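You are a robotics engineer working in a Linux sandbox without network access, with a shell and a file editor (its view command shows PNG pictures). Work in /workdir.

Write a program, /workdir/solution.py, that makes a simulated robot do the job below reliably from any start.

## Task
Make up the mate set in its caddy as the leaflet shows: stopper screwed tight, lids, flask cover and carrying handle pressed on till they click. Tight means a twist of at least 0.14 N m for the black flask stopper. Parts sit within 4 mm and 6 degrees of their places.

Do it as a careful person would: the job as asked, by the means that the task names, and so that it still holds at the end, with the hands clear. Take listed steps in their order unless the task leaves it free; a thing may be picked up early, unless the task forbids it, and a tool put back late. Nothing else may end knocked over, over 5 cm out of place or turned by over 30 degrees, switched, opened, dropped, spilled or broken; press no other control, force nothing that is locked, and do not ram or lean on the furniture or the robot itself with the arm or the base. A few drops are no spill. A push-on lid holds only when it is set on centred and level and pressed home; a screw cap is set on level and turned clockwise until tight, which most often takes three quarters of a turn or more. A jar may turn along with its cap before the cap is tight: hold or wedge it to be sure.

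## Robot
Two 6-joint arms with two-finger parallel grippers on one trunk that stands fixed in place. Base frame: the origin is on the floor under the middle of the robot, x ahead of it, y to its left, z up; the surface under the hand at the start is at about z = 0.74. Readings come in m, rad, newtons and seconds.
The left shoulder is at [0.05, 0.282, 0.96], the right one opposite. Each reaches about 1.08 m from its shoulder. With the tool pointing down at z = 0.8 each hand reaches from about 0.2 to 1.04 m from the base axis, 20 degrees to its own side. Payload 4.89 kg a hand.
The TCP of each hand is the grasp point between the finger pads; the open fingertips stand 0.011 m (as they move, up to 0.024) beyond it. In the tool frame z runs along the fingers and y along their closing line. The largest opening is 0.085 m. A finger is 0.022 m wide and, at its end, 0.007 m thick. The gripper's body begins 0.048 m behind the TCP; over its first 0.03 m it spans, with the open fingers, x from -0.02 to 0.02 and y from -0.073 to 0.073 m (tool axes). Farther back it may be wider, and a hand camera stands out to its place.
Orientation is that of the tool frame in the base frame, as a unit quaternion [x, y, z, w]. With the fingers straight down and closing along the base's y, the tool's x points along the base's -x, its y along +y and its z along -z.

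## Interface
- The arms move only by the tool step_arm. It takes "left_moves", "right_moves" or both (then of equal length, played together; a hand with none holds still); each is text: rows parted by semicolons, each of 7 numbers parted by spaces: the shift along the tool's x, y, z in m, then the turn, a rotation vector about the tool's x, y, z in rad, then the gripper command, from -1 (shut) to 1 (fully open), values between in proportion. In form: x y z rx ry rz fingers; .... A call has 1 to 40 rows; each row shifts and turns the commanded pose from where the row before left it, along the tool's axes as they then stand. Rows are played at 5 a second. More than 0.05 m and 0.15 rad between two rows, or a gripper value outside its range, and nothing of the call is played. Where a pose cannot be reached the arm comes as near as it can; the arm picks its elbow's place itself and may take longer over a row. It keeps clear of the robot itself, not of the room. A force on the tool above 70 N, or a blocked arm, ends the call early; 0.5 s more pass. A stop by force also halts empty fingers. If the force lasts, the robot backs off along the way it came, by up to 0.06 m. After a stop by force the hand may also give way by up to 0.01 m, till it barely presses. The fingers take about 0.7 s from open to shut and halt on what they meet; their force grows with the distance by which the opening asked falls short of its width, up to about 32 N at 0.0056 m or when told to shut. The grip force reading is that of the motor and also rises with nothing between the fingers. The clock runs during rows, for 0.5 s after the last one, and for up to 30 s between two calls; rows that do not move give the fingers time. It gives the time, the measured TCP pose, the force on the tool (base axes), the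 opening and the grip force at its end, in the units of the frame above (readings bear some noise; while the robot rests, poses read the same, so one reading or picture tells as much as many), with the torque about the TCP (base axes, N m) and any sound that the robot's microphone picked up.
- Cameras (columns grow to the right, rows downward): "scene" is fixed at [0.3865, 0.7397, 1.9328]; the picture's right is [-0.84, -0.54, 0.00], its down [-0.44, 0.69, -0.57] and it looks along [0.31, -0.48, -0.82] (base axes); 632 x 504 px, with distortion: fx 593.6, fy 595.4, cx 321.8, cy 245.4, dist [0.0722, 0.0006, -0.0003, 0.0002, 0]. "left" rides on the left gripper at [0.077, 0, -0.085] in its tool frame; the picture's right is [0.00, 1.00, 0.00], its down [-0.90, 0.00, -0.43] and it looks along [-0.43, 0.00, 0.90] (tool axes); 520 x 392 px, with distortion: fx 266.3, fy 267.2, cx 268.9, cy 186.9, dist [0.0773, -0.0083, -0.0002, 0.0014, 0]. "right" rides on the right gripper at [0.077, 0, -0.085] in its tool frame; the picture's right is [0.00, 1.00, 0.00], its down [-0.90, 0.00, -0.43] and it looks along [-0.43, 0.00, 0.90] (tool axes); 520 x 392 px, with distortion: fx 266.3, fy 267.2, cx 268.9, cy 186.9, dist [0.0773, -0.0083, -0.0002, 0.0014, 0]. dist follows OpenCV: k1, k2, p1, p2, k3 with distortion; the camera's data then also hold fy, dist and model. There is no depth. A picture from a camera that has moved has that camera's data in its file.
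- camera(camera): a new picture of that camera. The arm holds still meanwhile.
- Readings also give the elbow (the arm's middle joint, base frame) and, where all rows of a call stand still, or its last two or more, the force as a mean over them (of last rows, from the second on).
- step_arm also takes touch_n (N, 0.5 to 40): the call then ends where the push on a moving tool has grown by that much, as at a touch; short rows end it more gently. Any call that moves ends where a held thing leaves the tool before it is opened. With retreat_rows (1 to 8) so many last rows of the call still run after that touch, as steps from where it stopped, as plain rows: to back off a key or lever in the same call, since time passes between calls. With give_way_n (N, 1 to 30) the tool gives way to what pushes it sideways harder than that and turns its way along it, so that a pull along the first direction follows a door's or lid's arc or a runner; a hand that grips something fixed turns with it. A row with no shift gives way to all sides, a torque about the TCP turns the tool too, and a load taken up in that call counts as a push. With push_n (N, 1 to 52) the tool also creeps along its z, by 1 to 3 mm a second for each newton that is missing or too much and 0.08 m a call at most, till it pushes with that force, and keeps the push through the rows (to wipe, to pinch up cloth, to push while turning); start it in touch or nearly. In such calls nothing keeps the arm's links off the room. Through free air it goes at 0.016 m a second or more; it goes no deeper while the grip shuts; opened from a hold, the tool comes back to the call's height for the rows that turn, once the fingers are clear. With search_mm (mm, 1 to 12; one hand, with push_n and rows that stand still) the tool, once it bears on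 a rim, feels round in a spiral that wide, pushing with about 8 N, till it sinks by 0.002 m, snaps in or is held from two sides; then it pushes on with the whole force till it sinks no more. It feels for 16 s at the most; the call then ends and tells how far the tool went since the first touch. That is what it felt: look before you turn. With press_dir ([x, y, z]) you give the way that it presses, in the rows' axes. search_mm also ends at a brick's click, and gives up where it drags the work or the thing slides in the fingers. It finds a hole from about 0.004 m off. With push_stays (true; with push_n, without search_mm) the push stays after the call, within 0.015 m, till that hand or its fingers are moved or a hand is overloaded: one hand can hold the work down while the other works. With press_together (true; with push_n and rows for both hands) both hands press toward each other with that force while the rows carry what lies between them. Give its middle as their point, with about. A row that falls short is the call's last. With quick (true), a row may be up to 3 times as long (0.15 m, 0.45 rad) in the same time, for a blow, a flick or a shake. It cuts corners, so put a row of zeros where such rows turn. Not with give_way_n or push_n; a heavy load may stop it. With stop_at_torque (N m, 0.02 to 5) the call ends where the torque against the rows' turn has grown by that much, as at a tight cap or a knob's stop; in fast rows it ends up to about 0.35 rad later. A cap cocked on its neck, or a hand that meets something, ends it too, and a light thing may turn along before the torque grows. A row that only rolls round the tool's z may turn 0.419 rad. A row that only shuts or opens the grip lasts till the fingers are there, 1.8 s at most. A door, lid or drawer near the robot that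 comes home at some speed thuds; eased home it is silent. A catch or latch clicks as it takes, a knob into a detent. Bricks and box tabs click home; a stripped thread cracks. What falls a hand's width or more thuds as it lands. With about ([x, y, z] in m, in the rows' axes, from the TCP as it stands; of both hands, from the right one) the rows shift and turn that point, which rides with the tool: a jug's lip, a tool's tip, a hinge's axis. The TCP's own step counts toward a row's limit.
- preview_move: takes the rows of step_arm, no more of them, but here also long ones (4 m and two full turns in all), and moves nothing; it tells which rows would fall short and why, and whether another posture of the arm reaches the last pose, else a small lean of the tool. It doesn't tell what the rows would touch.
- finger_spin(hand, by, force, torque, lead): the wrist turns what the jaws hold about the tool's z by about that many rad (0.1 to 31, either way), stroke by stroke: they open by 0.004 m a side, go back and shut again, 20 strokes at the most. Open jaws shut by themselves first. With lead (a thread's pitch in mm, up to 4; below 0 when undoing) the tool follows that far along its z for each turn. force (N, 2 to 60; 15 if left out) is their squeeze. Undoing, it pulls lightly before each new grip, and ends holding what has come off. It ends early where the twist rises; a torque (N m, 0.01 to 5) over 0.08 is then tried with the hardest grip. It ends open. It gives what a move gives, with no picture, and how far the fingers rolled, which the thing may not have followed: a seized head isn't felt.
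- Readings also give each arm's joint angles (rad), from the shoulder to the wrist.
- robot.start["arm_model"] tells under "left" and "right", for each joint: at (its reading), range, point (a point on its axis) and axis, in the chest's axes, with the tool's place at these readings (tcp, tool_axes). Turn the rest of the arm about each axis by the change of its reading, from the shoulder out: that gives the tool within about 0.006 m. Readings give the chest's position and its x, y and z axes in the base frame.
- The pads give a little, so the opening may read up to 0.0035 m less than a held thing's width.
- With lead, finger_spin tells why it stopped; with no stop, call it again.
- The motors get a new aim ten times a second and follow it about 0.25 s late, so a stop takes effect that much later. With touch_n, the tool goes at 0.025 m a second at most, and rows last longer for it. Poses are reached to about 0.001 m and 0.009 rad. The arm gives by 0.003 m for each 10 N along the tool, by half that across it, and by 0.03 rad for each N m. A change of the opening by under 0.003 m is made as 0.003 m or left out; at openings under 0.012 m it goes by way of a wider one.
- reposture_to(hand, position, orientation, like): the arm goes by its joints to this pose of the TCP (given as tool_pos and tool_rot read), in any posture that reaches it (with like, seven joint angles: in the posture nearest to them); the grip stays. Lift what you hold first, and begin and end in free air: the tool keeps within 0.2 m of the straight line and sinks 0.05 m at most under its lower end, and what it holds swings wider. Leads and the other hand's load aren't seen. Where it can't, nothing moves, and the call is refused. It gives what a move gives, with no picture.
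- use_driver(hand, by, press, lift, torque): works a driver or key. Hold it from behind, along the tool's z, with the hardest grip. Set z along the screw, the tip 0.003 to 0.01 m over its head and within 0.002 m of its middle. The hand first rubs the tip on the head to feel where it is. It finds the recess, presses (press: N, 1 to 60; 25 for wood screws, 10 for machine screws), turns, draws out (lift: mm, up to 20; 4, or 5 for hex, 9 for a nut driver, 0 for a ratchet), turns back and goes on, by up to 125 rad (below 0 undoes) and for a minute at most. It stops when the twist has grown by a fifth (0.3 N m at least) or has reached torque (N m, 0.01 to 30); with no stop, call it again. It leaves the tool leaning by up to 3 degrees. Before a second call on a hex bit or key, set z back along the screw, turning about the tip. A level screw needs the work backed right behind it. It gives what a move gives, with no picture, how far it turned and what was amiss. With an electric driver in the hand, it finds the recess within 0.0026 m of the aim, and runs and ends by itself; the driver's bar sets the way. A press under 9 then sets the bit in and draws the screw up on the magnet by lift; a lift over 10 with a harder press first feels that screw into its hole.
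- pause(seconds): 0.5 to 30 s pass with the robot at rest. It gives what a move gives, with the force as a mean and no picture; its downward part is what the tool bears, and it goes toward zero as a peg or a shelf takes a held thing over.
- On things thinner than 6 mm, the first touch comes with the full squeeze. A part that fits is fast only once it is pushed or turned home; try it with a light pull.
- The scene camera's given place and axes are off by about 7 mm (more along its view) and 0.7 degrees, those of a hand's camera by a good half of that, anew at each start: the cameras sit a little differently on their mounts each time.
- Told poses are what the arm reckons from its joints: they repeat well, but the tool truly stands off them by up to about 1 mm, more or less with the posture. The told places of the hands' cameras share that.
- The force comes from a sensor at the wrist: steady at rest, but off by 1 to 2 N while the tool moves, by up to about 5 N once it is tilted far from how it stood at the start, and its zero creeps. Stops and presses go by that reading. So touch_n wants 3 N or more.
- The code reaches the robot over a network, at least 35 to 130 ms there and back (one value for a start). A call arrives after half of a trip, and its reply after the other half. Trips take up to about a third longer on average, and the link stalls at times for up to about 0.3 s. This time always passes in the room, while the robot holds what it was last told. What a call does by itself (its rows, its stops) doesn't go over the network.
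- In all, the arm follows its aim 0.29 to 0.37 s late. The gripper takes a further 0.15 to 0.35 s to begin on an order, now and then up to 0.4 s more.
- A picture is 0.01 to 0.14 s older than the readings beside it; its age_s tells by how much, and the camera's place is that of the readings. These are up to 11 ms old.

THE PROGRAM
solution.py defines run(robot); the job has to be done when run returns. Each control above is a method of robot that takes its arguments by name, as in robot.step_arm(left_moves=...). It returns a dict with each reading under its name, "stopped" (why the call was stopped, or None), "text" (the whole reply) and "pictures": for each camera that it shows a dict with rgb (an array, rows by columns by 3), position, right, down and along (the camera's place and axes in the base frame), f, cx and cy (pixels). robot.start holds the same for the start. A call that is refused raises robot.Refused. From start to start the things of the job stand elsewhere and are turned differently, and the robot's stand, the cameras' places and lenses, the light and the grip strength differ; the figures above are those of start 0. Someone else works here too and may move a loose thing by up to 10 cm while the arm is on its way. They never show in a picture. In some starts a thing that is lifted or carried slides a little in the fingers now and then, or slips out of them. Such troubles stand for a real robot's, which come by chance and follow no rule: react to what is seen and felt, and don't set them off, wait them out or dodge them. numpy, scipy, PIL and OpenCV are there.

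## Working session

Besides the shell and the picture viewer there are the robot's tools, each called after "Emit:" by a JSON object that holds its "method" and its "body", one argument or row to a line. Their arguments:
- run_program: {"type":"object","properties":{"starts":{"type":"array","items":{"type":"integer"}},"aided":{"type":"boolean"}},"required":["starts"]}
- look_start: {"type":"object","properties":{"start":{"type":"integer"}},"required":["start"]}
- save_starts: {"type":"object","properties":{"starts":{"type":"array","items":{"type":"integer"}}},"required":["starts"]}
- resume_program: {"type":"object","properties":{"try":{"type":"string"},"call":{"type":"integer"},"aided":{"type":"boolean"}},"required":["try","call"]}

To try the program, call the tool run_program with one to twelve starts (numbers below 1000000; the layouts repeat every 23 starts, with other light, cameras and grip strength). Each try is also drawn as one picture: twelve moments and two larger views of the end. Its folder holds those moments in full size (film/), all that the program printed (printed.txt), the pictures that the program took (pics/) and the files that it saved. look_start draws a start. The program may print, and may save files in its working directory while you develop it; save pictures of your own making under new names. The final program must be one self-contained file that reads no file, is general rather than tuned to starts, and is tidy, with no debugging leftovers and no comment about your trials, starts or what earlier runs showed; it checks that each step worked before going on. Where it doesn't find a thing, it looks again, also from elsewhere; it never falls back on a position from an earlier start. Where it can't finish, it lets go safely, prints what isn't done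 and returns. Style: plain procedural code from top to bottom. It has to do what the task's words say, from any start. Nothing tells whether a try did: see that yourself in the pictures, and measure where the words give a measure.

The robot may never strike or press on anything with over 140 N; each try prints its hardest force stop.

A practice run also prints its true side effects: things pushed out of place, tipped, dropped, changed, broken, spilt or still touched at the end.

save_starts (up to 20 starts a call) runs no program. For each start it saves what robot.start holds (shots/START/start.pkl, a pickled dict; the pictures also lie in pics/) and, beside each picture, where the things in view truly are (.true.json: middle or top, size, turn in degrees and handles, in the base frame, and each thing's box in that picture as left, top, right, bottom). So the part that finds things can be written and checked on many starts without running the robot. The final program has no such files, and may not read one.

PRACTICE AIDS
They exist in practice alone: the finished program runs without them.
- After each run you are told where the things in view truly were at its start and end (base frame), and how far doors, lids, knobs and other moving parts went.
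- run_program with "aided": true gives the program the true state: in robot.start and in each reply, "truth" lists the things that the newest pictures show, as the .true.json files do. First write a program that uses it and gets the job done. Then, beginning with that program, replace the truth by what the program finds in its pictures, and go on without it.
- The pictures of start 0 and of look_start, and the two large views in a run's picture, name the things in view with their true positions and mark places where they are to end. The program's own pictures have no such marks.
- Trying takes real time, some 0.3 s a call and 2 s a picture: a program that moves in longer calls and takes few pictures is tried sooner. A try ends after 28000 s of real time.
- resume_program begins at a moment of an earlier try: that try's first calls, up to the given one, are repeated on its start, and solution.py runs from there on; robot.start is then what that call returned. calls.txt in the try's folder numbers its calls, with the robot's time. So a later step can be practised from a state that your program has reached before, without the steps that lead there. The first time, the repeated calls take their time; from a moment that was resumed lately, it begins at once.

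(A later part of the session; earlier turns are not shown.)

```bash
cd /workdir/dev; cat p3_parts.py p4_arm.py
```

```text
# ---------------------------------------------------------------- the set and its surroundings

DIVIDERS = ('divider 1', 'divider 2', 'divider 3')
POURERS = ('pourer 1', 'pourer 2')
SLENDER = ('straw', 'brush')


def caddy_model():
    slots = (-68, 0, 68)
    walls = [box((-140.6, 140.6), (31 * s, 40 * s), (0, 46), 'brown') for s in BOTH]
    walls += [box((133 * s, 140.6 * s), (-40, 40), (0, 46), 'brown') for s in BOTH]
    tubes = [drum(3, 56, 10.6, 'dark', 'b', x=68 * s, y=-50) for s in BOTH]
    tubes += [drum(15, 46, 7.8, 'steel', 'b', x=147.8 * s) for s in BOTH]
    edges = [cage((-140.6, 140.6), (-39.8, 39.8), (0, 46)), frame((-133, 133), (-31, 31), 46)]
    edges += [ring([68 * s, -50, 56], 9.1) for s in BOTH] + [ring([147.8 * s, 0, 46], 5.6) for s in BOTH]
    edges += [line([x + 4.5 * k, 31.5 * s, 46], [x + 4.5 * k, 34.5 * s, 46], 1.5) for x in slots for k in BOTH for s in BOTH]
    return model(tubes, walls + [box((-133, 133), (-31, 31), (0, 8), 'brown')], edges, kind='caddy', size=0.04)


def left_board_model():
    stands = [drum(0, 38, 11.5, 'pine', 'b', x=110, y=y) for y in (20, 80)] + [drum(0, 16, 17.2, 'pine', 'b', x=-90)]
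    cleats = [box((x + 3.5 * s, x + 9 * s), (-90, -60), (0, 10), 'pine') for x in (10, 55, 100) for s in BOTH]
    return model(stands, [box((-139.6, 139.6), (-124.6, 124.6), (-11, 0), 'pine')] + cleats,
                 [frame((-139.6, 139.6), (-124.6, 124.6), 0)], kind='board', size=0.12)


def right_board_model():
    stands = [drum(0, 27, 8.8, 'pine', 'b', x=148 * s, y=-100) for s in BOTH]
    return model(stands, [box((-159.6, 159.6), (-119.7, 119.7), (-11, 0), 'pine')],
                 [frame((-159.6, 159.6), (-119.7, 119.7), 0)], kind='board', size=0.12)


def handle_model():
    rods = [rod([148 * s, 0, 0], [148 * s, 0, 190.5], 3.9, 'steel') for s in BOTH]
    rods += [rod([148 * s, 0, 190.5], [134.5 * s, 0, 204], 3.9, 'steel') for s in BOTH]
    rods += [rod([134.5 * s, 0, 204], [48 * s, 0, 204], 3.9, 'steel') for s in BOTH]
    return model(rods + [rod([-48, 0, 204], [48, 0, 204], 9.9, 'brown', 'ab')], kind='arch', size=0.01)


def tin_model(colour):
    return model([drum(0, 64.5, 27.6, colour, caps='a'), drum(64.5, 76, 25, 'steel', 'b')],
                 edges=[ring([0, 0, 76], 22.7)], kind='round', size=0.027, colour=colour)


def cap_model(radius, height, top, colour):
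    return model([drum(0, height - 1.5, radius, colour, 'a'), drum(height - 1.5, height, top, colour, 'b', 'b')],
                 edges=[ring([0, 0, 0], radius - 2.6)], kind='round', size=0.02, colour=colour)


MODELS = {
    'table': model(boxes=[box((-8, 830), (-800, 600), (-50, 0))],
                   edges=[line([0, -500, 0], [0, 575, 0], 10), line([0, 575, 0], [300, 575, 0], 10)]),
    'unseen': model(boxes=[box((0, 830), (-1000, 1000), (0, 260))]),
    'tub and wall': model(boxes=[box((105, 465), (-800, -530), (0, 116)), box((-400, 830), (-900, -825), (0, 900)),
                                 box((535, 830), (-900, -765), (0, 900))]),
    'chain': model(boxes=[box((535, 830), (545, 575), (0, 900))]),
    'leaflet': model(boxes=[box((0, 2), (-210, 210), (0, 297), 'white'), box((2, 40), (-205, 205), (25, 290), 'white')],
                     edges=[cage((0, 0.1), (-210, 210), (0, 297), 10)], kind='leaflet', size=0.1, colour='white'),
    'left board': dict(left_board_model(), colour='pine'),
    'right board': dict(right_board_model(), colour='pine'),
    'caddy': dict(caddy_model(), colour='brown'),
    'flask': model([drum(0, 128, 27.6, 'blue', caps='a'), drum(128, 142, 24.2, 'steel', 'b')],
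                   edges=[ring([0, 0, 142], 15.7)], kind='round', size=0.027, colour='blue'),
    'green tin': tin_model('green'),
    'red tin': tin_model('red'),
    'mate': model([drum(0, 66, 27.6, 'brown', 'a', 'a'), drum(66, 80, 28.2, 'steel')],
                  edges=[ring([0, 0, 80], 23.7)], kind='round', size=0.027, colour='brown'),
    'stopper': model([drum(0, 13.3, 12.9, 'black', 'a', 'a'), drum(13.3, 26.7, 19.9, 'black', caps='a'),
                      drum(26.7, 29, 18.4, 'black', 'b', 'b')], kind='round', size=0.014, colour='black'),
    'green lid': cap_model(28.4, 36, 28.3, 'green'),
    'red lid': cap_model(28.4, 36, 28.3, 'red'),
    'cover': cap_model(27.6, 40, 26.6, 'steel'),
    'straw': model([drum(0, 3, 4, 'steel', 'a'), drum(3, 29, 6.4, 'steel', ''), drum(29, 150, 3.3, 'steel', 'b'),
                    drum(98, 106, 4.6, 'steel', '')], kind='round', size=0.005, colour='steel'),
    'brush': model([drum(0, 40, 6.7, 'white'), drum(40, 66, 1.4, 'steel', ''), drum(66, 124.5, 5.9, 'yellow')],
                   kind='round', size=0.005, colour='yellow'),
    'handle': dict(handle_model(), colour='brown'),
}
MODELS.update(dict.fromkeys(DIVIDERS, model(
    boxes=[box((-3, 3), (-34.3, 34.3), (0, 66), 'brown')], edges=[cage((-3, 3), (-34.3, 34.3), (0, 66))],
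    kind='plate', size=0.01, colour='brown')))
MODELS.update(dict.fromkeys(POURERS, model(
    [drum(0, 8, 20.2, 'white', 'a'), drum(8, 10.3, 24.4, 'white', 'b', 'b'), drum(10.3, 26, 8.8, 'white', 'b')],
    edges=[ring([0, 0, 26.3], 5.7)], kind='round', size=0.014, colour='white')))


# ---------------------------------------------------------------- the arms: what they reach and what they would touch

UPPER_ARM, FOREARM, SIDESTEP, WRIST, HAND = 0.425, 0.392, 0.134, 0.1, 0.242
LOWEST = np.array([-2.9, -1.6, 0.22, -1.1, 0.45, -2.92])
HIGHEST = np.array([2.9, 1.9, 2.7, 4.7, 2.7, 2.92])
WIDEST = 0.085
CAMERA = pose([0.077, 0, -0.085]) @ turn(-Y * 0.445) @ turn(Z * np.pi / 2)
HANDS = ('left', 'right')

arms = {}       # hand: its pose, opening, forces, camera mount and what it holds
world = {}      # name: pose of every thing that is known to rest somewhere


def other(hand):
    return HANDS[hand == 'left']


def dot(a, b):
    return (a * b).sum(-1)


def facing(at, yaw, lean=0.0):
    """The tool pose with the fingers down, leaning the way that the camera looks."""
    return pose(at) @ turn(Z * yaw) @ turn(Y * (np.pi - lean))


def arm_plane(bearing):
    ahead = np.stack([np.cos(bearing), np.sin(bearing), np.zeros_like(bearing)], -1)
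    return ahead, np.cross(Z, ahead)


def joints(hand, poses):
    """The joint angles for a stack of tool poses."""
    side, along = arms[hand]['side'], poses[..., :3, 2]
    wrist = poses[..., :3, 3] - along * HAND - arms[hand]['base']
    out = np.maximum(np.hypot(wrist[..., 0], wrist[..., 1]), SIDESTEP)
    bearing = np.arctan2(wrist[..., 1], wrist[..., 0]) + side * np.arcsin(SIDESTEP / out)
    ahead, left = arm_plane(bearing)
    link = np.cross(along, left)
    link /= np.linalg.norm(link, axis=-1, keepdims=True) + 1e-12
    u, v = dot(wrist - link * WRIST, ahead), (wrist - link * WRIST)[..., 2]
    elbow = np.arccos(np.clip((u * u + v * v - UPPER_ARM ** 2 - FOREARM ** 2) / (2 * UPPER_ARM * FOREARM), -1, 1))
    shoulder = np.arctan2(u, v) - np.arctan2(FOREARM * np.sin(elbow), UPPER_ARM + FOREARM * np.cos(elbow))
    pitch = shoulder + elbow + np.arctan2(link[..., 2], dot(link, ahead))
    yaw = np.arccos(np.clip(-side * dot(along, left), -1, 1))
    roll = -side * np.arctan2(dot(poses[..., :3, 1], link), -dot(poses[..., :3, 0], link))
    return np.stack([-side * bearing, shoulder, elbow, pitch, yaw, roll], -1)


def reaches(hand, poses):
    q = joints(hand, poses)
    return ((q > LOWEST) & (q < HIGHEST)).all(-1)


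def skeleton(hand, q):
    """For a stack of joint angles: the corners of the arm from the shoulder to the wrist, and the tool poses."""
    side, base = arms[hand]['side'], arms[hand]['base']
    ahead, left = arm_plane(-side * q[:, 0])
    shoulder, elbow, pitch, yaw, roll = (q[:, k, None] for k in range(1, 6))
    inward = -side * left * SIDESTEP
    bend = base + UPPER_ARM * (np.sin(shoulder) * ahead + np.cos(shoulder) * Z)
    end = bend + FOREARM * (np.sin(shoulder + elbow) * ahead + np.cos(shoulder + elbow) * Z)
    link = np.cos(pitch - shoulder - elbow) * ahead + np.sin(pitch - shoulder - elbow) * Z
    wrist = end + inward + link * WRIST
    along = np.sin(yaw) * np.cross(left, link) - side * np.cos(yaw) * left
    x = -np.cos(roll) * link + side * np.sin(roll) * np.cross(along, link)
    poses = np.tile(np.eye(4), (len(q), 1, 1))
    poses[:, :3] = np.stack([x, np.cross(along, x), along, wrist + along * HAND], -1)
    corners = [base + inward, bend + inward, bend, end, end + inward * 0.05, end + inward - link * 0.025, wrist,
               wrist - along * 0.025, wrist + along * 0.09]
    return np.stack(corners, 1), poses


def fingertip(width):
    """How far the fingertips stand beyond the TCP."""
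    return np.sqrt(0.0575 ** 2 - (width / 2 - 0.0057) ** 2) - 0.033


def gripper_balls(width):
    """Balls (x, y, z, radius) that cover the gripper and its camera."""
    tip, half = fingertip(width) / MM, width / 2 / MM
    finger = [(x, half + 3.5, tip - z, 3.5) for x in (-7.5, -2.5, 2.5, 7.5) for z in (3.5, 9, 15)]
    finger += [(x, half + y, tip, 0) for x in (-11, 11) for y in (0, 7)]
    finger += [(x, half + 7, tip - z, 7) for x in (-6, 6) for z in (16, 24, 32, 40)]
    for x in (-9, 9):
        finger += [(x, half + y, tip - 49, 12) for y in (9, 20)]
        finger += [(x, 13 + (half - 5.5) * k, -77 + (tip + 33) * k, 11) for k in (0.3, 0.65)]
        finger += [(x, 62 + (half - 37) * k, -88 + (tip + 37) * k, 14) for k in (0, 0.35, 0.7)]
    finger += [(x, 24, -84, 21) for x in (-12, 12)]
    body = [(0, 0, -z, 43) for z in (106, 125, 145)] + [(83, 0, -97, 26), (52, 0, -118, 20), (-46, 0, -128, 28)]
    return np.vstack([finger, np.array(finger) * [1, -1, 1, 1], body]) * MM


def arm_balls(hand, poses, width, load):
    """Middles (pose, ball, 3) and radii of the balls that cover an arm, its gripper and the points of its load."""
    corners = skeleton(hand, joints(hand, poses))[0]
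    links = [corners[:, k, None] + (corners[:, k + 1] - corners[:, k])[:, None] * np.linspace(0, 1, count)[:, None]
             for k, count in enumerate((8, 3, 13, 1, 6, 5, 1, 5))]
    balls = gripper_balls(width)
    if load is not None:
        balls = np.vstack([balls, np.c_[load, np.zeros(len(load))]])
    middles = np.concatenate(links + [balls[:, :3] @ poses[:, :3, :3].transpose(0, 2, 1) + poses[:, None, :3, 3]], 1)
    return middles, np.r_[np.full(11, 0.07), np.full(14, 0.065), np.full(17, 0.042), balls[:, 3]]


def load_of(hand):
    """Points on what the hand holds, in the tool's axes."""
    arm = arms[hand]
    return apply(arm['hold'], MODELS[arm['held']]['hull'][::3]) if arm['held'] else None


def gap_to_things(middles, radii, things):
    """The least distance, up to 0.04 m, of each set of balls from the things (name: pose)."""
    points, sizes = middles.reshape(-1, 3), np.tile(radii, len(middles))
    gaps = np.full(len(points), 0.04)
    for name, T in things.items():
        m = MODELS[name]
        low, high = apply(T, m['hull']).min(0) - 0.04, apply(T, m['hull']).max(0) + 0.04
        near = np.flatnonzero((points[:, 2] - sizes < high[2]) & (points[:, 1] + sizes > low[1]))
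        near = near[((points[near] + sizes[near, None] > low) & (points[near] - sizes[near, None] < high)).all(1)]
        if len(near):
            gaps[near] = np.minimum(gaps[near], distance(m, apply(inverse(T), points[near])) - sizes[near])
    return gaps.reshape(len(middles), -1).min(1)


def gap_to_arm(middles, radii, hand, at, width):
    """The least distance, up to 0.06 m, of each set of balls from an arm whose tool stands at that pose."""
    gaps = np.full(len(middles), 0.06)
    theirs, sizes = arm_balls(hand, at[None], width, load_of(hand))
    for middle, size in zip(theirs[0], sizes):
        if size > 0.006 and np.abs(middles[..., 1] - middle[1]).min() < 0.2:
            gaps = np.minimum(gaps, (np.linalg.norm(middles - middle, axis=2) - radii - size).min(1))
    return gaps


def clearance(hand, poses, width, load=None, things=None):
    """The least distance of the arm from the things, or from the room and the other arm; -1 where it cannot reach."""
    gaps = np.full(len(poses), -1.0)
    within = np.flatnonzero(reaches(hand, poses))
    if len(within):
        middles, radii = arm_balls(hand, poses[within], width, load)
        gaps[within] = gap_to_things(middles, radii, world if things is None else things)
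        if things is None:
            partner = arms[other(hand)]
            apart = gap_to_arm(middles, radii, other(hand), partner['at'], partner['width'])
            gaps[within] = np.minimum(gaps[within], apart - 0.01)
    return gaps


# ---------------------------------------------------------------- moving

def note_readings(reply, hands):
    for hand in hands:
        arm = arms[hand]
        arm['told'] = pose(reply[hand + '_tool_pos'], Rotation.from_quat(reply[hand + '_tool_rot']).as_matrix())
        arm['at'] = pose(arm['offset']) @ arm['told']
        arm['width'] = min(reply[hand + '_gripper_width'], WIDEST)
        arm['twist'] = reply[hand + '_moment'][2]
        arm['clicked'] = arm['clicked'] or any(sound in str(reply.get('heard')) for sound in ('snap', 'click'))
    return reply


def play(robot, hand, steps, **options):
    """Plays steps (shift and turn in the tool's axes) with the fingers as they were last told.

    Where the arm followed, its pose is reckoned from the steps, so that the noise of the readings does not add up.
    """
    arm = arms[hand]
    for first in range(0, len(steps), 40):
        rows, aim = steps[first:first + 40], functools.reduce(np.matmul, map(nudge, steps[first:first + 40]), arm['at'])
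        text = '; '.join(' '.join('%.6f' % v for v in [*row, arm['grip']]) for row in rows)
        reply = note_readings(robot.step_arm(**{hand + '_moves': text}, **options), [hand])
        if arm['held'] and (arm['width'] < 0.003 or 'left the tool' in str(reply['stopped'])):
            raise Trouble('the %s slipped out of the fingers' % arm['held'])
        if reply['stopped']:
            break
        if 'push_n' not in options and (np.abs(difference(aim, arm['at'])) < [0.002] * 3 + [0.02] * 3).all():
            arm['at'] = aim
    return reply


def steps_along(poses):
    return [difference(A, B) for A, B in zip(poses, poses[1:])]


def straight(A, B, step=0.04):
    """Poses on the straight way from A to B."""
    six = difference(A, B)
    count = int(max(np.linalg.norm(six[:3]) / step, np.linalg.norm(six[3:]) / 0.12)) + 1
    return np.array([A @ nudge(six * k) for k in np.linspace(0, 1, count + 1)])


def sweep(hand, A, B, step):
    """Poses on the way from A to B on which every joint turns evenly."""
    first, last = joints(hand, np.array([A, B]))
    for count in range(1, 200):
        poses = skeleton(hand, np.linspace(first, last, count + 1))[1]
        shifts = np.linalg.norm(np.diff(poses[:, :3, 3], axis=0), axis=1)
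        turns = np.arccos(np.clip(((poses[1:, :3, :3] * poses[:-1, :3, :3]).sum((1, 2)) - 1) / 2, -1, 1))
        if shifts.max() < step and turns.max() < step * 3:
            break
    return poses


def raised(hand, T, height):
    """The pose straight above T, drawn in towards the shoulder where the arm is too short for that."""
    T = pose(Z * max(height - T[2, 3], 0)) @ T
    inward = unit((arms[hand]['base'] - T[:3, 3]) * [1, 1, 0])
    for _ in range(30):
        if joints(hand, T)[2] < LOWEST[2]:
            T = pose(inward * 0.01) @ T
    return T


def route(hand, goal, margin=0.02):
    """The corners of the lowest free way to the goal: up, across and down; and whether it is narrow. Or None.

    An empty hand that has far to go passes over the tallest of the loose things, wherever they may stand by now.
    """
    start, width, load = arms[hand]['at'], arms[hand]['width'], load_of(hand)
    ends = np.minimum(clearance(hand, np.array([start, goal]), width, load) - 0.002, margin)
    aloft = 0.94 if load is None and np.linalg.norm((goal - start)[:2, 3]) > 0.05 else 0
    for needed in (margin, 0.008, 0):
        for height in np.arange(max(min(start[2, 3], goal[2, 3]), aloft), 1.3, 0.03):
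            up, down = raised(hand, start, height), raised(hand, goal, height)
            legs = (straight(start, up, 0.01), sweep(hand, up, down, 0.02), straight(down, goal, 0.01))
            if all(clearance(hand, legs[k], width, load).min() >= least
                   for k, least in ((1, needed), (0, min(ends[0], needed)), (2, min(ends[1], needed)))):
                return start, up, down, goal, min(needed, *ends) < 0.008


def travel(robot, hand, goal):
    """Goes to the goal round everything that is known."""
    corners = route(hand, goal)
    if not corners:
        raise Trouble('there is no free way for the %s hand' % hand)
    start, up, down, goal, narrow = corners
    step = 0.035 if arms[hand]['held'] else 0.047
    rise, rests = (0.02, 2) if narrow else (step, 1)
    way = np.concatenate([straight(start, up, rise), [up] * rests, sweep(hand, up, down, step), [down] * rests,
                          straight(down, goal, rise), [goal]])
    reply = play(robot, hand, steps_along(way))
    if reply['stopped'] or np.linalg.norm(arms[hand]['at'][:3, 3] - goal[:3, 3]) > 0.01:
        raise Trouble('the %s hand did not arrive: %s' % (hand, reply['stopped']))


def glide(robot, hand, goal, step=0.03, **options):
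    """Goes straight to the goal; tells why it stopped short, if it did."""
    return play(robot, hand, steps_along(straight(arms[hand]['at'], goal, step)), **options)['stopped']


def set_fingers(robot, hand, width):
    arms[hand]['grip'] = float(np.clip(2 * width / WIDEST - 1, -1, 1))
    play(robot, hand, [np.zeros(6)] * 2)
```

```bash
cd /workdir/dev; cat p7_track.py
```

```text
# ---------------------------------------------------------------- keeping track of the room

SURVEYS = [   # for the left hand: x, y, yaw, lean and opening
    [(0.72, 0.33, 0, 0, 0.085), (0.84, 0.33, 0, 0.2, 0.085), (0.80, 0.42, 1.4, 0, 0.06), (0.78, 0.30, -1.57, 0, 0.03),
     (0.72, 0.05, -1.3, 0.1, 0.085), (0.78, 0.20, 2.4, 0, 0.085)],
    [(0.62, 0.45, 0.5, 0, 0.085), (0.80, 0.55, 0.5, 0.2, 0.085), (0.88, 0.40, -0.5, 0.3, 0.06), (0.88, 0.15, 0.6, 0.2, 0.03),
     (0.80, 0.05, -0.3, 0.2, 0.085), (0.64, 0.10, 0, 0, 0.085), (0.70, 0.30, -2.2, 0, 0.085)]]
RACKS = {'divider 1': ('left board', 10, -75), 'divider 2': ('left board', 55, -75), 'divider 3': ('left board', 100, -75),
         'straw': ('left board', 110, 20), 'brush': ('left board', 110, 80), 'handle': ('right board', 0, -100)}
FIXTURES = ('left board', 'right board', 'leaflet')
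LOOSE = ('caddy', 'handle', *DIVIDERS, 'straw', 'brush', 'flask', 'mate', 'green tin', 'red tin', 'green lid', 'red lid',
         'stopper', *POURERS, 'cover')
RESTING = np.array([0.006, 0.006, 0.0005, 0.02, 0.02, 0.05])
STANDING = np.array([0.006, 0.006, 0.0003, 0.002, 0.002, 0.05])
FIRM = np.array([0.0004, 0.0002, 0.0004, 0.003, 0.004, 0.003])
SLID = np.array([0.0002, 0.0002, 0.002, 0.003, 0.003, 0.003])
SWUNG = np.array([0.004, 0.0002, 0.002, 0.003, 0.06, 0.003])
WATCHED = np.array([0.003, 0.002, 0.003, 0.04, 0.04, 0.02])
NEAR, FAR = (3, 2, 2), (12, 8, 5, 3, 2)     # how many pixels off an edge is looked for, round by round
OWN_LOOK = [   # what may have become of a load: its slide along the fingers (mm), its play, the spans, and a handicap
    (0, FIRM, NEAR, 0), (2.5, SLID, NEAR, 0.14), (5, SLID, NEAR, 0.14), (8, SLID, NEAR, 0.14), (11, SLID, FAR, 0.16),
    (0, SWUNG, NEAR, 0.28), (0, SWUNG, FAR, 0.29), (6, SWUNG, FAR, 0.36)]
OTHERS_LOOK = [(0, WATCHED, NEAR, 0), (0, WATCHED, FAR, 0.03), (4, WATCHED, NEAR, 0.05), (8, WATCHED, FAR, 0.08)]

packed = {}     # name: what it is packed on, and its place there
done = set()    # the parts that are home and fast, and the caddy once it stands at its working place


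def look(robot, hand):
    """Takes a picture with a hand's camera, whose place also tells the tool's pose more finely than the readings."""
    arm = arms[hand]
    view = arm['view'] = make_view(hand, robot.camera(camera=hand)['pictures'][hand])
    arm['offset'] = 0.7 * arm['offset'] + 0.3 * (view['tool'][:3, 3] - arm['told'][:3, 3])
    arm['at'] = view['tool']
    return view


def park(robot, hand):
    """Takes a hand out of the other's way; with a load it stays over the table."""
    goal = facing([table_edge() + 0.11 if arms[hand]['held'] else 0.5, 0.5 * arms[hand]['side'], 1.1], 0)
    while arms[hand]['held'] and goal[2, 3] < 1.25 and clearance(hand, goal[None], arms[hand]['width'], load_of(hand))[0] < 0.02:
        goal[2, 3] += 0.03
    if np.linalg.norm(arms[hand]['at'][:3, 3] - goal[:3, 3]) > 0.02:
        travel(robot, hand, goal)


def survey(robot, number):
    """Pictures of the whole table from each hand that is free."""
    views = []
    for hand in HANDS:
        if not arms[hand]['held']:
            park(robot, other(hand))
            for x, y, yaw, lean, width in SURVEYS[number % 2]:
                goal = facing([x, 0.06 + y * arms[hand]['side'], 1.09], yaw * arms[hand]['side'], lean)
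                if clearance(hand, goal[None], WIDEST)[0] > 0.01:
                    arms[hand]['grip'] = 2 * width / WIDEST - 1
                    travel(robot, hand, goal)
                    views.append(look(robot, hand))
    return views


def calibrate(views):
    """Corrects the camera mounts and the poses of all things together."""
    poses = {name: levelled(name, T) if name in LOOSE else T for name, T in world.items() if name in LOOSE + FIXTURES[:2]}
    priors = {name: (T, play_of(name, T)) for name, T in poses.items()}
    world.update(fit(views, priors, (5, 3, 2, 2), HANDS))


def play_of(name, T):
    """How far a thing that rests at that pose may be off."""
    return STANDING if name in packed or abs(T[2, 2]) > 1 - 1e-9 or abs(T[2, 2]) < 1e-9 else RESTING


def levelled(name, T):
    """The pose, made exact if the thing is packed or seems to stand or lie on level ground."""
    m = MODELS[name]
    if name in packed:
        seat = world[packed[name][0]] @ packed[name][1]
        return pose(np.r_[T[:2, 3], seat[2, 3]], seat[:3, :3]) if m['kind'] == 'round' else seat
    up = unit(T[2, :3] * (np.abs(T[2, :3]) > 0.12))
    level = T @ pose(m['centre']) @ swing(up, T[2, :3]) @ pose(-m['centre'])
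    points = apply(level, m['hull'])
    under = ground(points[points[:, 2] < points[:, 2].min() + 0.006])
    gap = points[:, 2].min() - under[0]
    return pose(-Z * gap) @ level if abs(up[2]) in (0, 1) and np.ptp(under) == 0 and abs(gap) < 0.006 else T


def usual_poses(name):
    """Where a thing would be in its rack, and in its seat."""
    places = [(RACKS[name][0], (*RACKS[name][1:], 0))] if name in RACKS else []
    places += [STEPS[name][:2]] if name in STEPS and done else []
    return [world[host] @ pose(np.array(at) * MM) for host, at in places if host in world]


def missing():
    return [name for name in FIXTURES + LOOSE if name not in world and name not in [arm['held'] for arm in arms.values()]]


def find_missing(views, names):
    for name in missing():
        if name in names and search(name, views, usual_poses(name)) and name in LOOSE:
            world[name] = levelled(name, world[name])


def find_table(views):
    """Finds the table's edges, starting from the boards on it. What stands at its ends goes with it."""
    guesses = [world[board][:3, 3] - [0.213, 0.3125 * side, 0.011] for board, side in zip(FIXTURES, BOTH) if board in world]
    if guesses:
        T = pose([*np.mean(guesses, axis=0)[:2], world['table'][2, 3]])
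        T = fit(views, {'table': (T, np.array([0.02, 0.02] + [1e-5] * 4))}, (18, 10, 5, 3))['table']
        world['table'] = world['tub and wall'] = world['chain'] = T


def learn_room(robot):
    """The first survey: finds the cameras' mounts and everything on the table."""
    world['table'] = world['unseen'] = pose([0.6, 0, 0.74])
    for hand in HANDS:
        glide(robot, hand, raised(hand, arms[hand]['at'], 1.09))
    views = []
    for number in range(2):
        views += survey(robot, number)
        for hand in HANDS if number == 0 else ():
            find_mount(hand, [view for view in views if view['hand'] == hand][1:4])
        unseen = world.pop('unseen')
        for names in (FIXTURES + ('caddy',), FIXTURES + LOOSE):
            find_missing(views, names)
            calibrate(views)
        find_table(views)
        dev_report(views)  # DEV
        if not missing():
            return
        world['unseen'] = unseen
    del world['unseen']


def move_in_mind(name, T):
    """Notes a new pose of a thing, and with it that of everything that is packed on it."""
    change, world[name] = T @ inverse(world[name]), T
    for part in [part for part in packed if packed[part][0] == name]:
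        move_in_mind(part, change @ world[part])


def fitted(name, views, T, play, spans, pivot=None):
    """The verdict on the pose near T that the views show, with that pose."""
    T = fit(views, {name: (T, play)}, spans, pivot=pivot)[name]
    verdict = judge(views, name, T)
    return dict(verdict, pose=T, merit=verdict['edges'] + verdict['weakest'])


def borne_out(verdict):
    """Enough for a thing that is expected at that very place, even in shade."""
    return verdict['count'] > 12 and verdict['edges'] > 0.4 and verdict['edges'] + verdict['colour'] > 0.88


def confirm(name, views):
    """Corrects a thing's pose from the views; tells whether it is still there. A far fit must beat a near one clearly."""
    T = levelled(name, world[name])
    near, far = (fitted(name, views, T, play_of(name, T), spans) for spans in (NEAR, FAR))
    best = far if far['merit'] > near['merit'] + 0.15 else near
    dev_verdict('far' if best is far else 'near', name, T, best['pose'], best)  # DEV
    if borne_out(best):
        move_in_mind(name, best['pose'])
    return borne_out(best)


def expect(name, views):
    if not confirm(name, views):
        raise Trouble('the %s is not where it should be' % name)


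def confirm_load(hand, views):
    """Makes sure of the held thing, and corrects its pose in the fingers if it has slid or swung there."""
    arm, tool = arms[hand], arms[hand]['at']
    name, cases = arm['held'], OWN_LOOK if views[0]['hand'] == hand else OTHERS_LOOK
    trials = [fitted(name, views, tool @ pose(Z * slide * MM) @ arm['hold'], play, spans, tool) for slide, play, spans, _ in cases]
    k = np.argmax([trial['merit'] - case[3] for trial, case in zip(trials, cases)])
    dev_verdict('load%d' % k, name, tool @ arm['hold'], trials[k]['pose'], trials[k], tool)  # DEV
    if not borne_out(trials[k]):
        raise Trouble('the %s does not sit in the fingers as it was taken' % name)
    if cases[k][1] is not FIRM:
        arm['hold'] = inverse(tool) @ trials[k]['pose']
    dev_held(hand, tool @ arm['hold'])  # DEV
    for view in views:
        view['loads'][name] = tool @ arm['hold']


def look_again(robot, number):
    """A new survey after a mishap: what is no longer where it was is looked for."""
    views = survey(robot, number)
    for name in [name for name in FIXTURES[:2] + LOOSE if name in world]:
        near = best_views(views, apply(world[name], MODELS[name]['centre']), 4)
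        if name in packed:
            verdict, laden = judge(near, name, world[name]), name in [host for host, _ in packed.values()]
            dev_verdict('packed', name, world[name], world[name], verdict)  # DEV
            gone = verdict['edges'] < 0.37 if name in SLENDER else verdict['edges'] < 0.25 and verdict['colour'] < 0.4
            if verdict['count'] > 40 and gone and not laden:
                del packed[name], world[name]
                done.discard(name)
        elif near and not confirm(name, near):
            before = {part: world.pop(part) for part in [name] + (list(packed) if name == 'caddy' else [])}
            if name in FIXTURES + ('caddy',):
                now = world[name] if search(name, views) else before[name]
                world.update(before)
                move_in_mind(name, now)
    find_missing(views, FIXTURES + LOOSE)
    dev_report(views)  # DEV


def look_round(robot, hand, name, T):
    """Pictures of a thing at that pose from up to three sides."""
    m, views = MODELS[name], []
    middle, others = apply(T, m['centre']), {known: U for known, U in world.items() if known != name}
    tools = np.array([facing(middle, yaw, lean) @ pose(-Z * (back + m['reach']))
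                      for yaw in circle(12) for lean in (0, 0.35, 0.7, 1.05) for back in (0.09, 0.2)])
    set_fingers(robot, hand, WIDEST)
    tools = tools[clearance(hand, tools, WIDEST) > 0.025]
    shares = np.array([in_sight(taken_from(arms[hand]['view'], U), apply(T, m['hull'][::4]), others).mean() for U in tools])
    rays = (tools @ CAMERA)[:, :3, 3] - middle
    merits = shares ** 3 * rays[:, 2] / dot(rays, rays) ** 1.5
    rays /= np.linalg.norm(rays, axis=1, keepdims=True)
    while len(views) < 3 and merits.any():
        k = merits.argmax()
        if route(hand, tools[k]):
            travel(robot, hand, tools[k])
            views.append(look(robot, hand))
            merits *= np.minimum(np.linalg.norm(rays - rays[k], axis=1), 0.8)
        merits[k] = 0
    if not views:
        raise Trouble('there is no way to look at the %s' % name)
    return views


def inspect(robot, name):
    """Looks closely at a thing, to tell how it stands or lies."""
    m, T = MODELS[name], world[name]
    hand = min(HANDS, key=lambda hand: np.linalg.norm(arms[hand]['base'] - apply(T, m['centre'])))
    park(robot, other(hand))
    views = look_round(robot, hand, name, T)
    poses = [T] + rough_poses(name, views, apply(T, patch_of(m).mean(0)))[:6]
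    if not adopt_best(name, findings(name, views, poses, (9, 6, 3, 2, 2))):
        del world[name]
        raise Trouble('the %s is not where it should be' % name)
    world[name] = levelled(name, world[name])
    dev_verdict('inspect', name, T, world[name], judge(views, name, world[name]))  # DEV
    dev_rest(name)  # DEV
```

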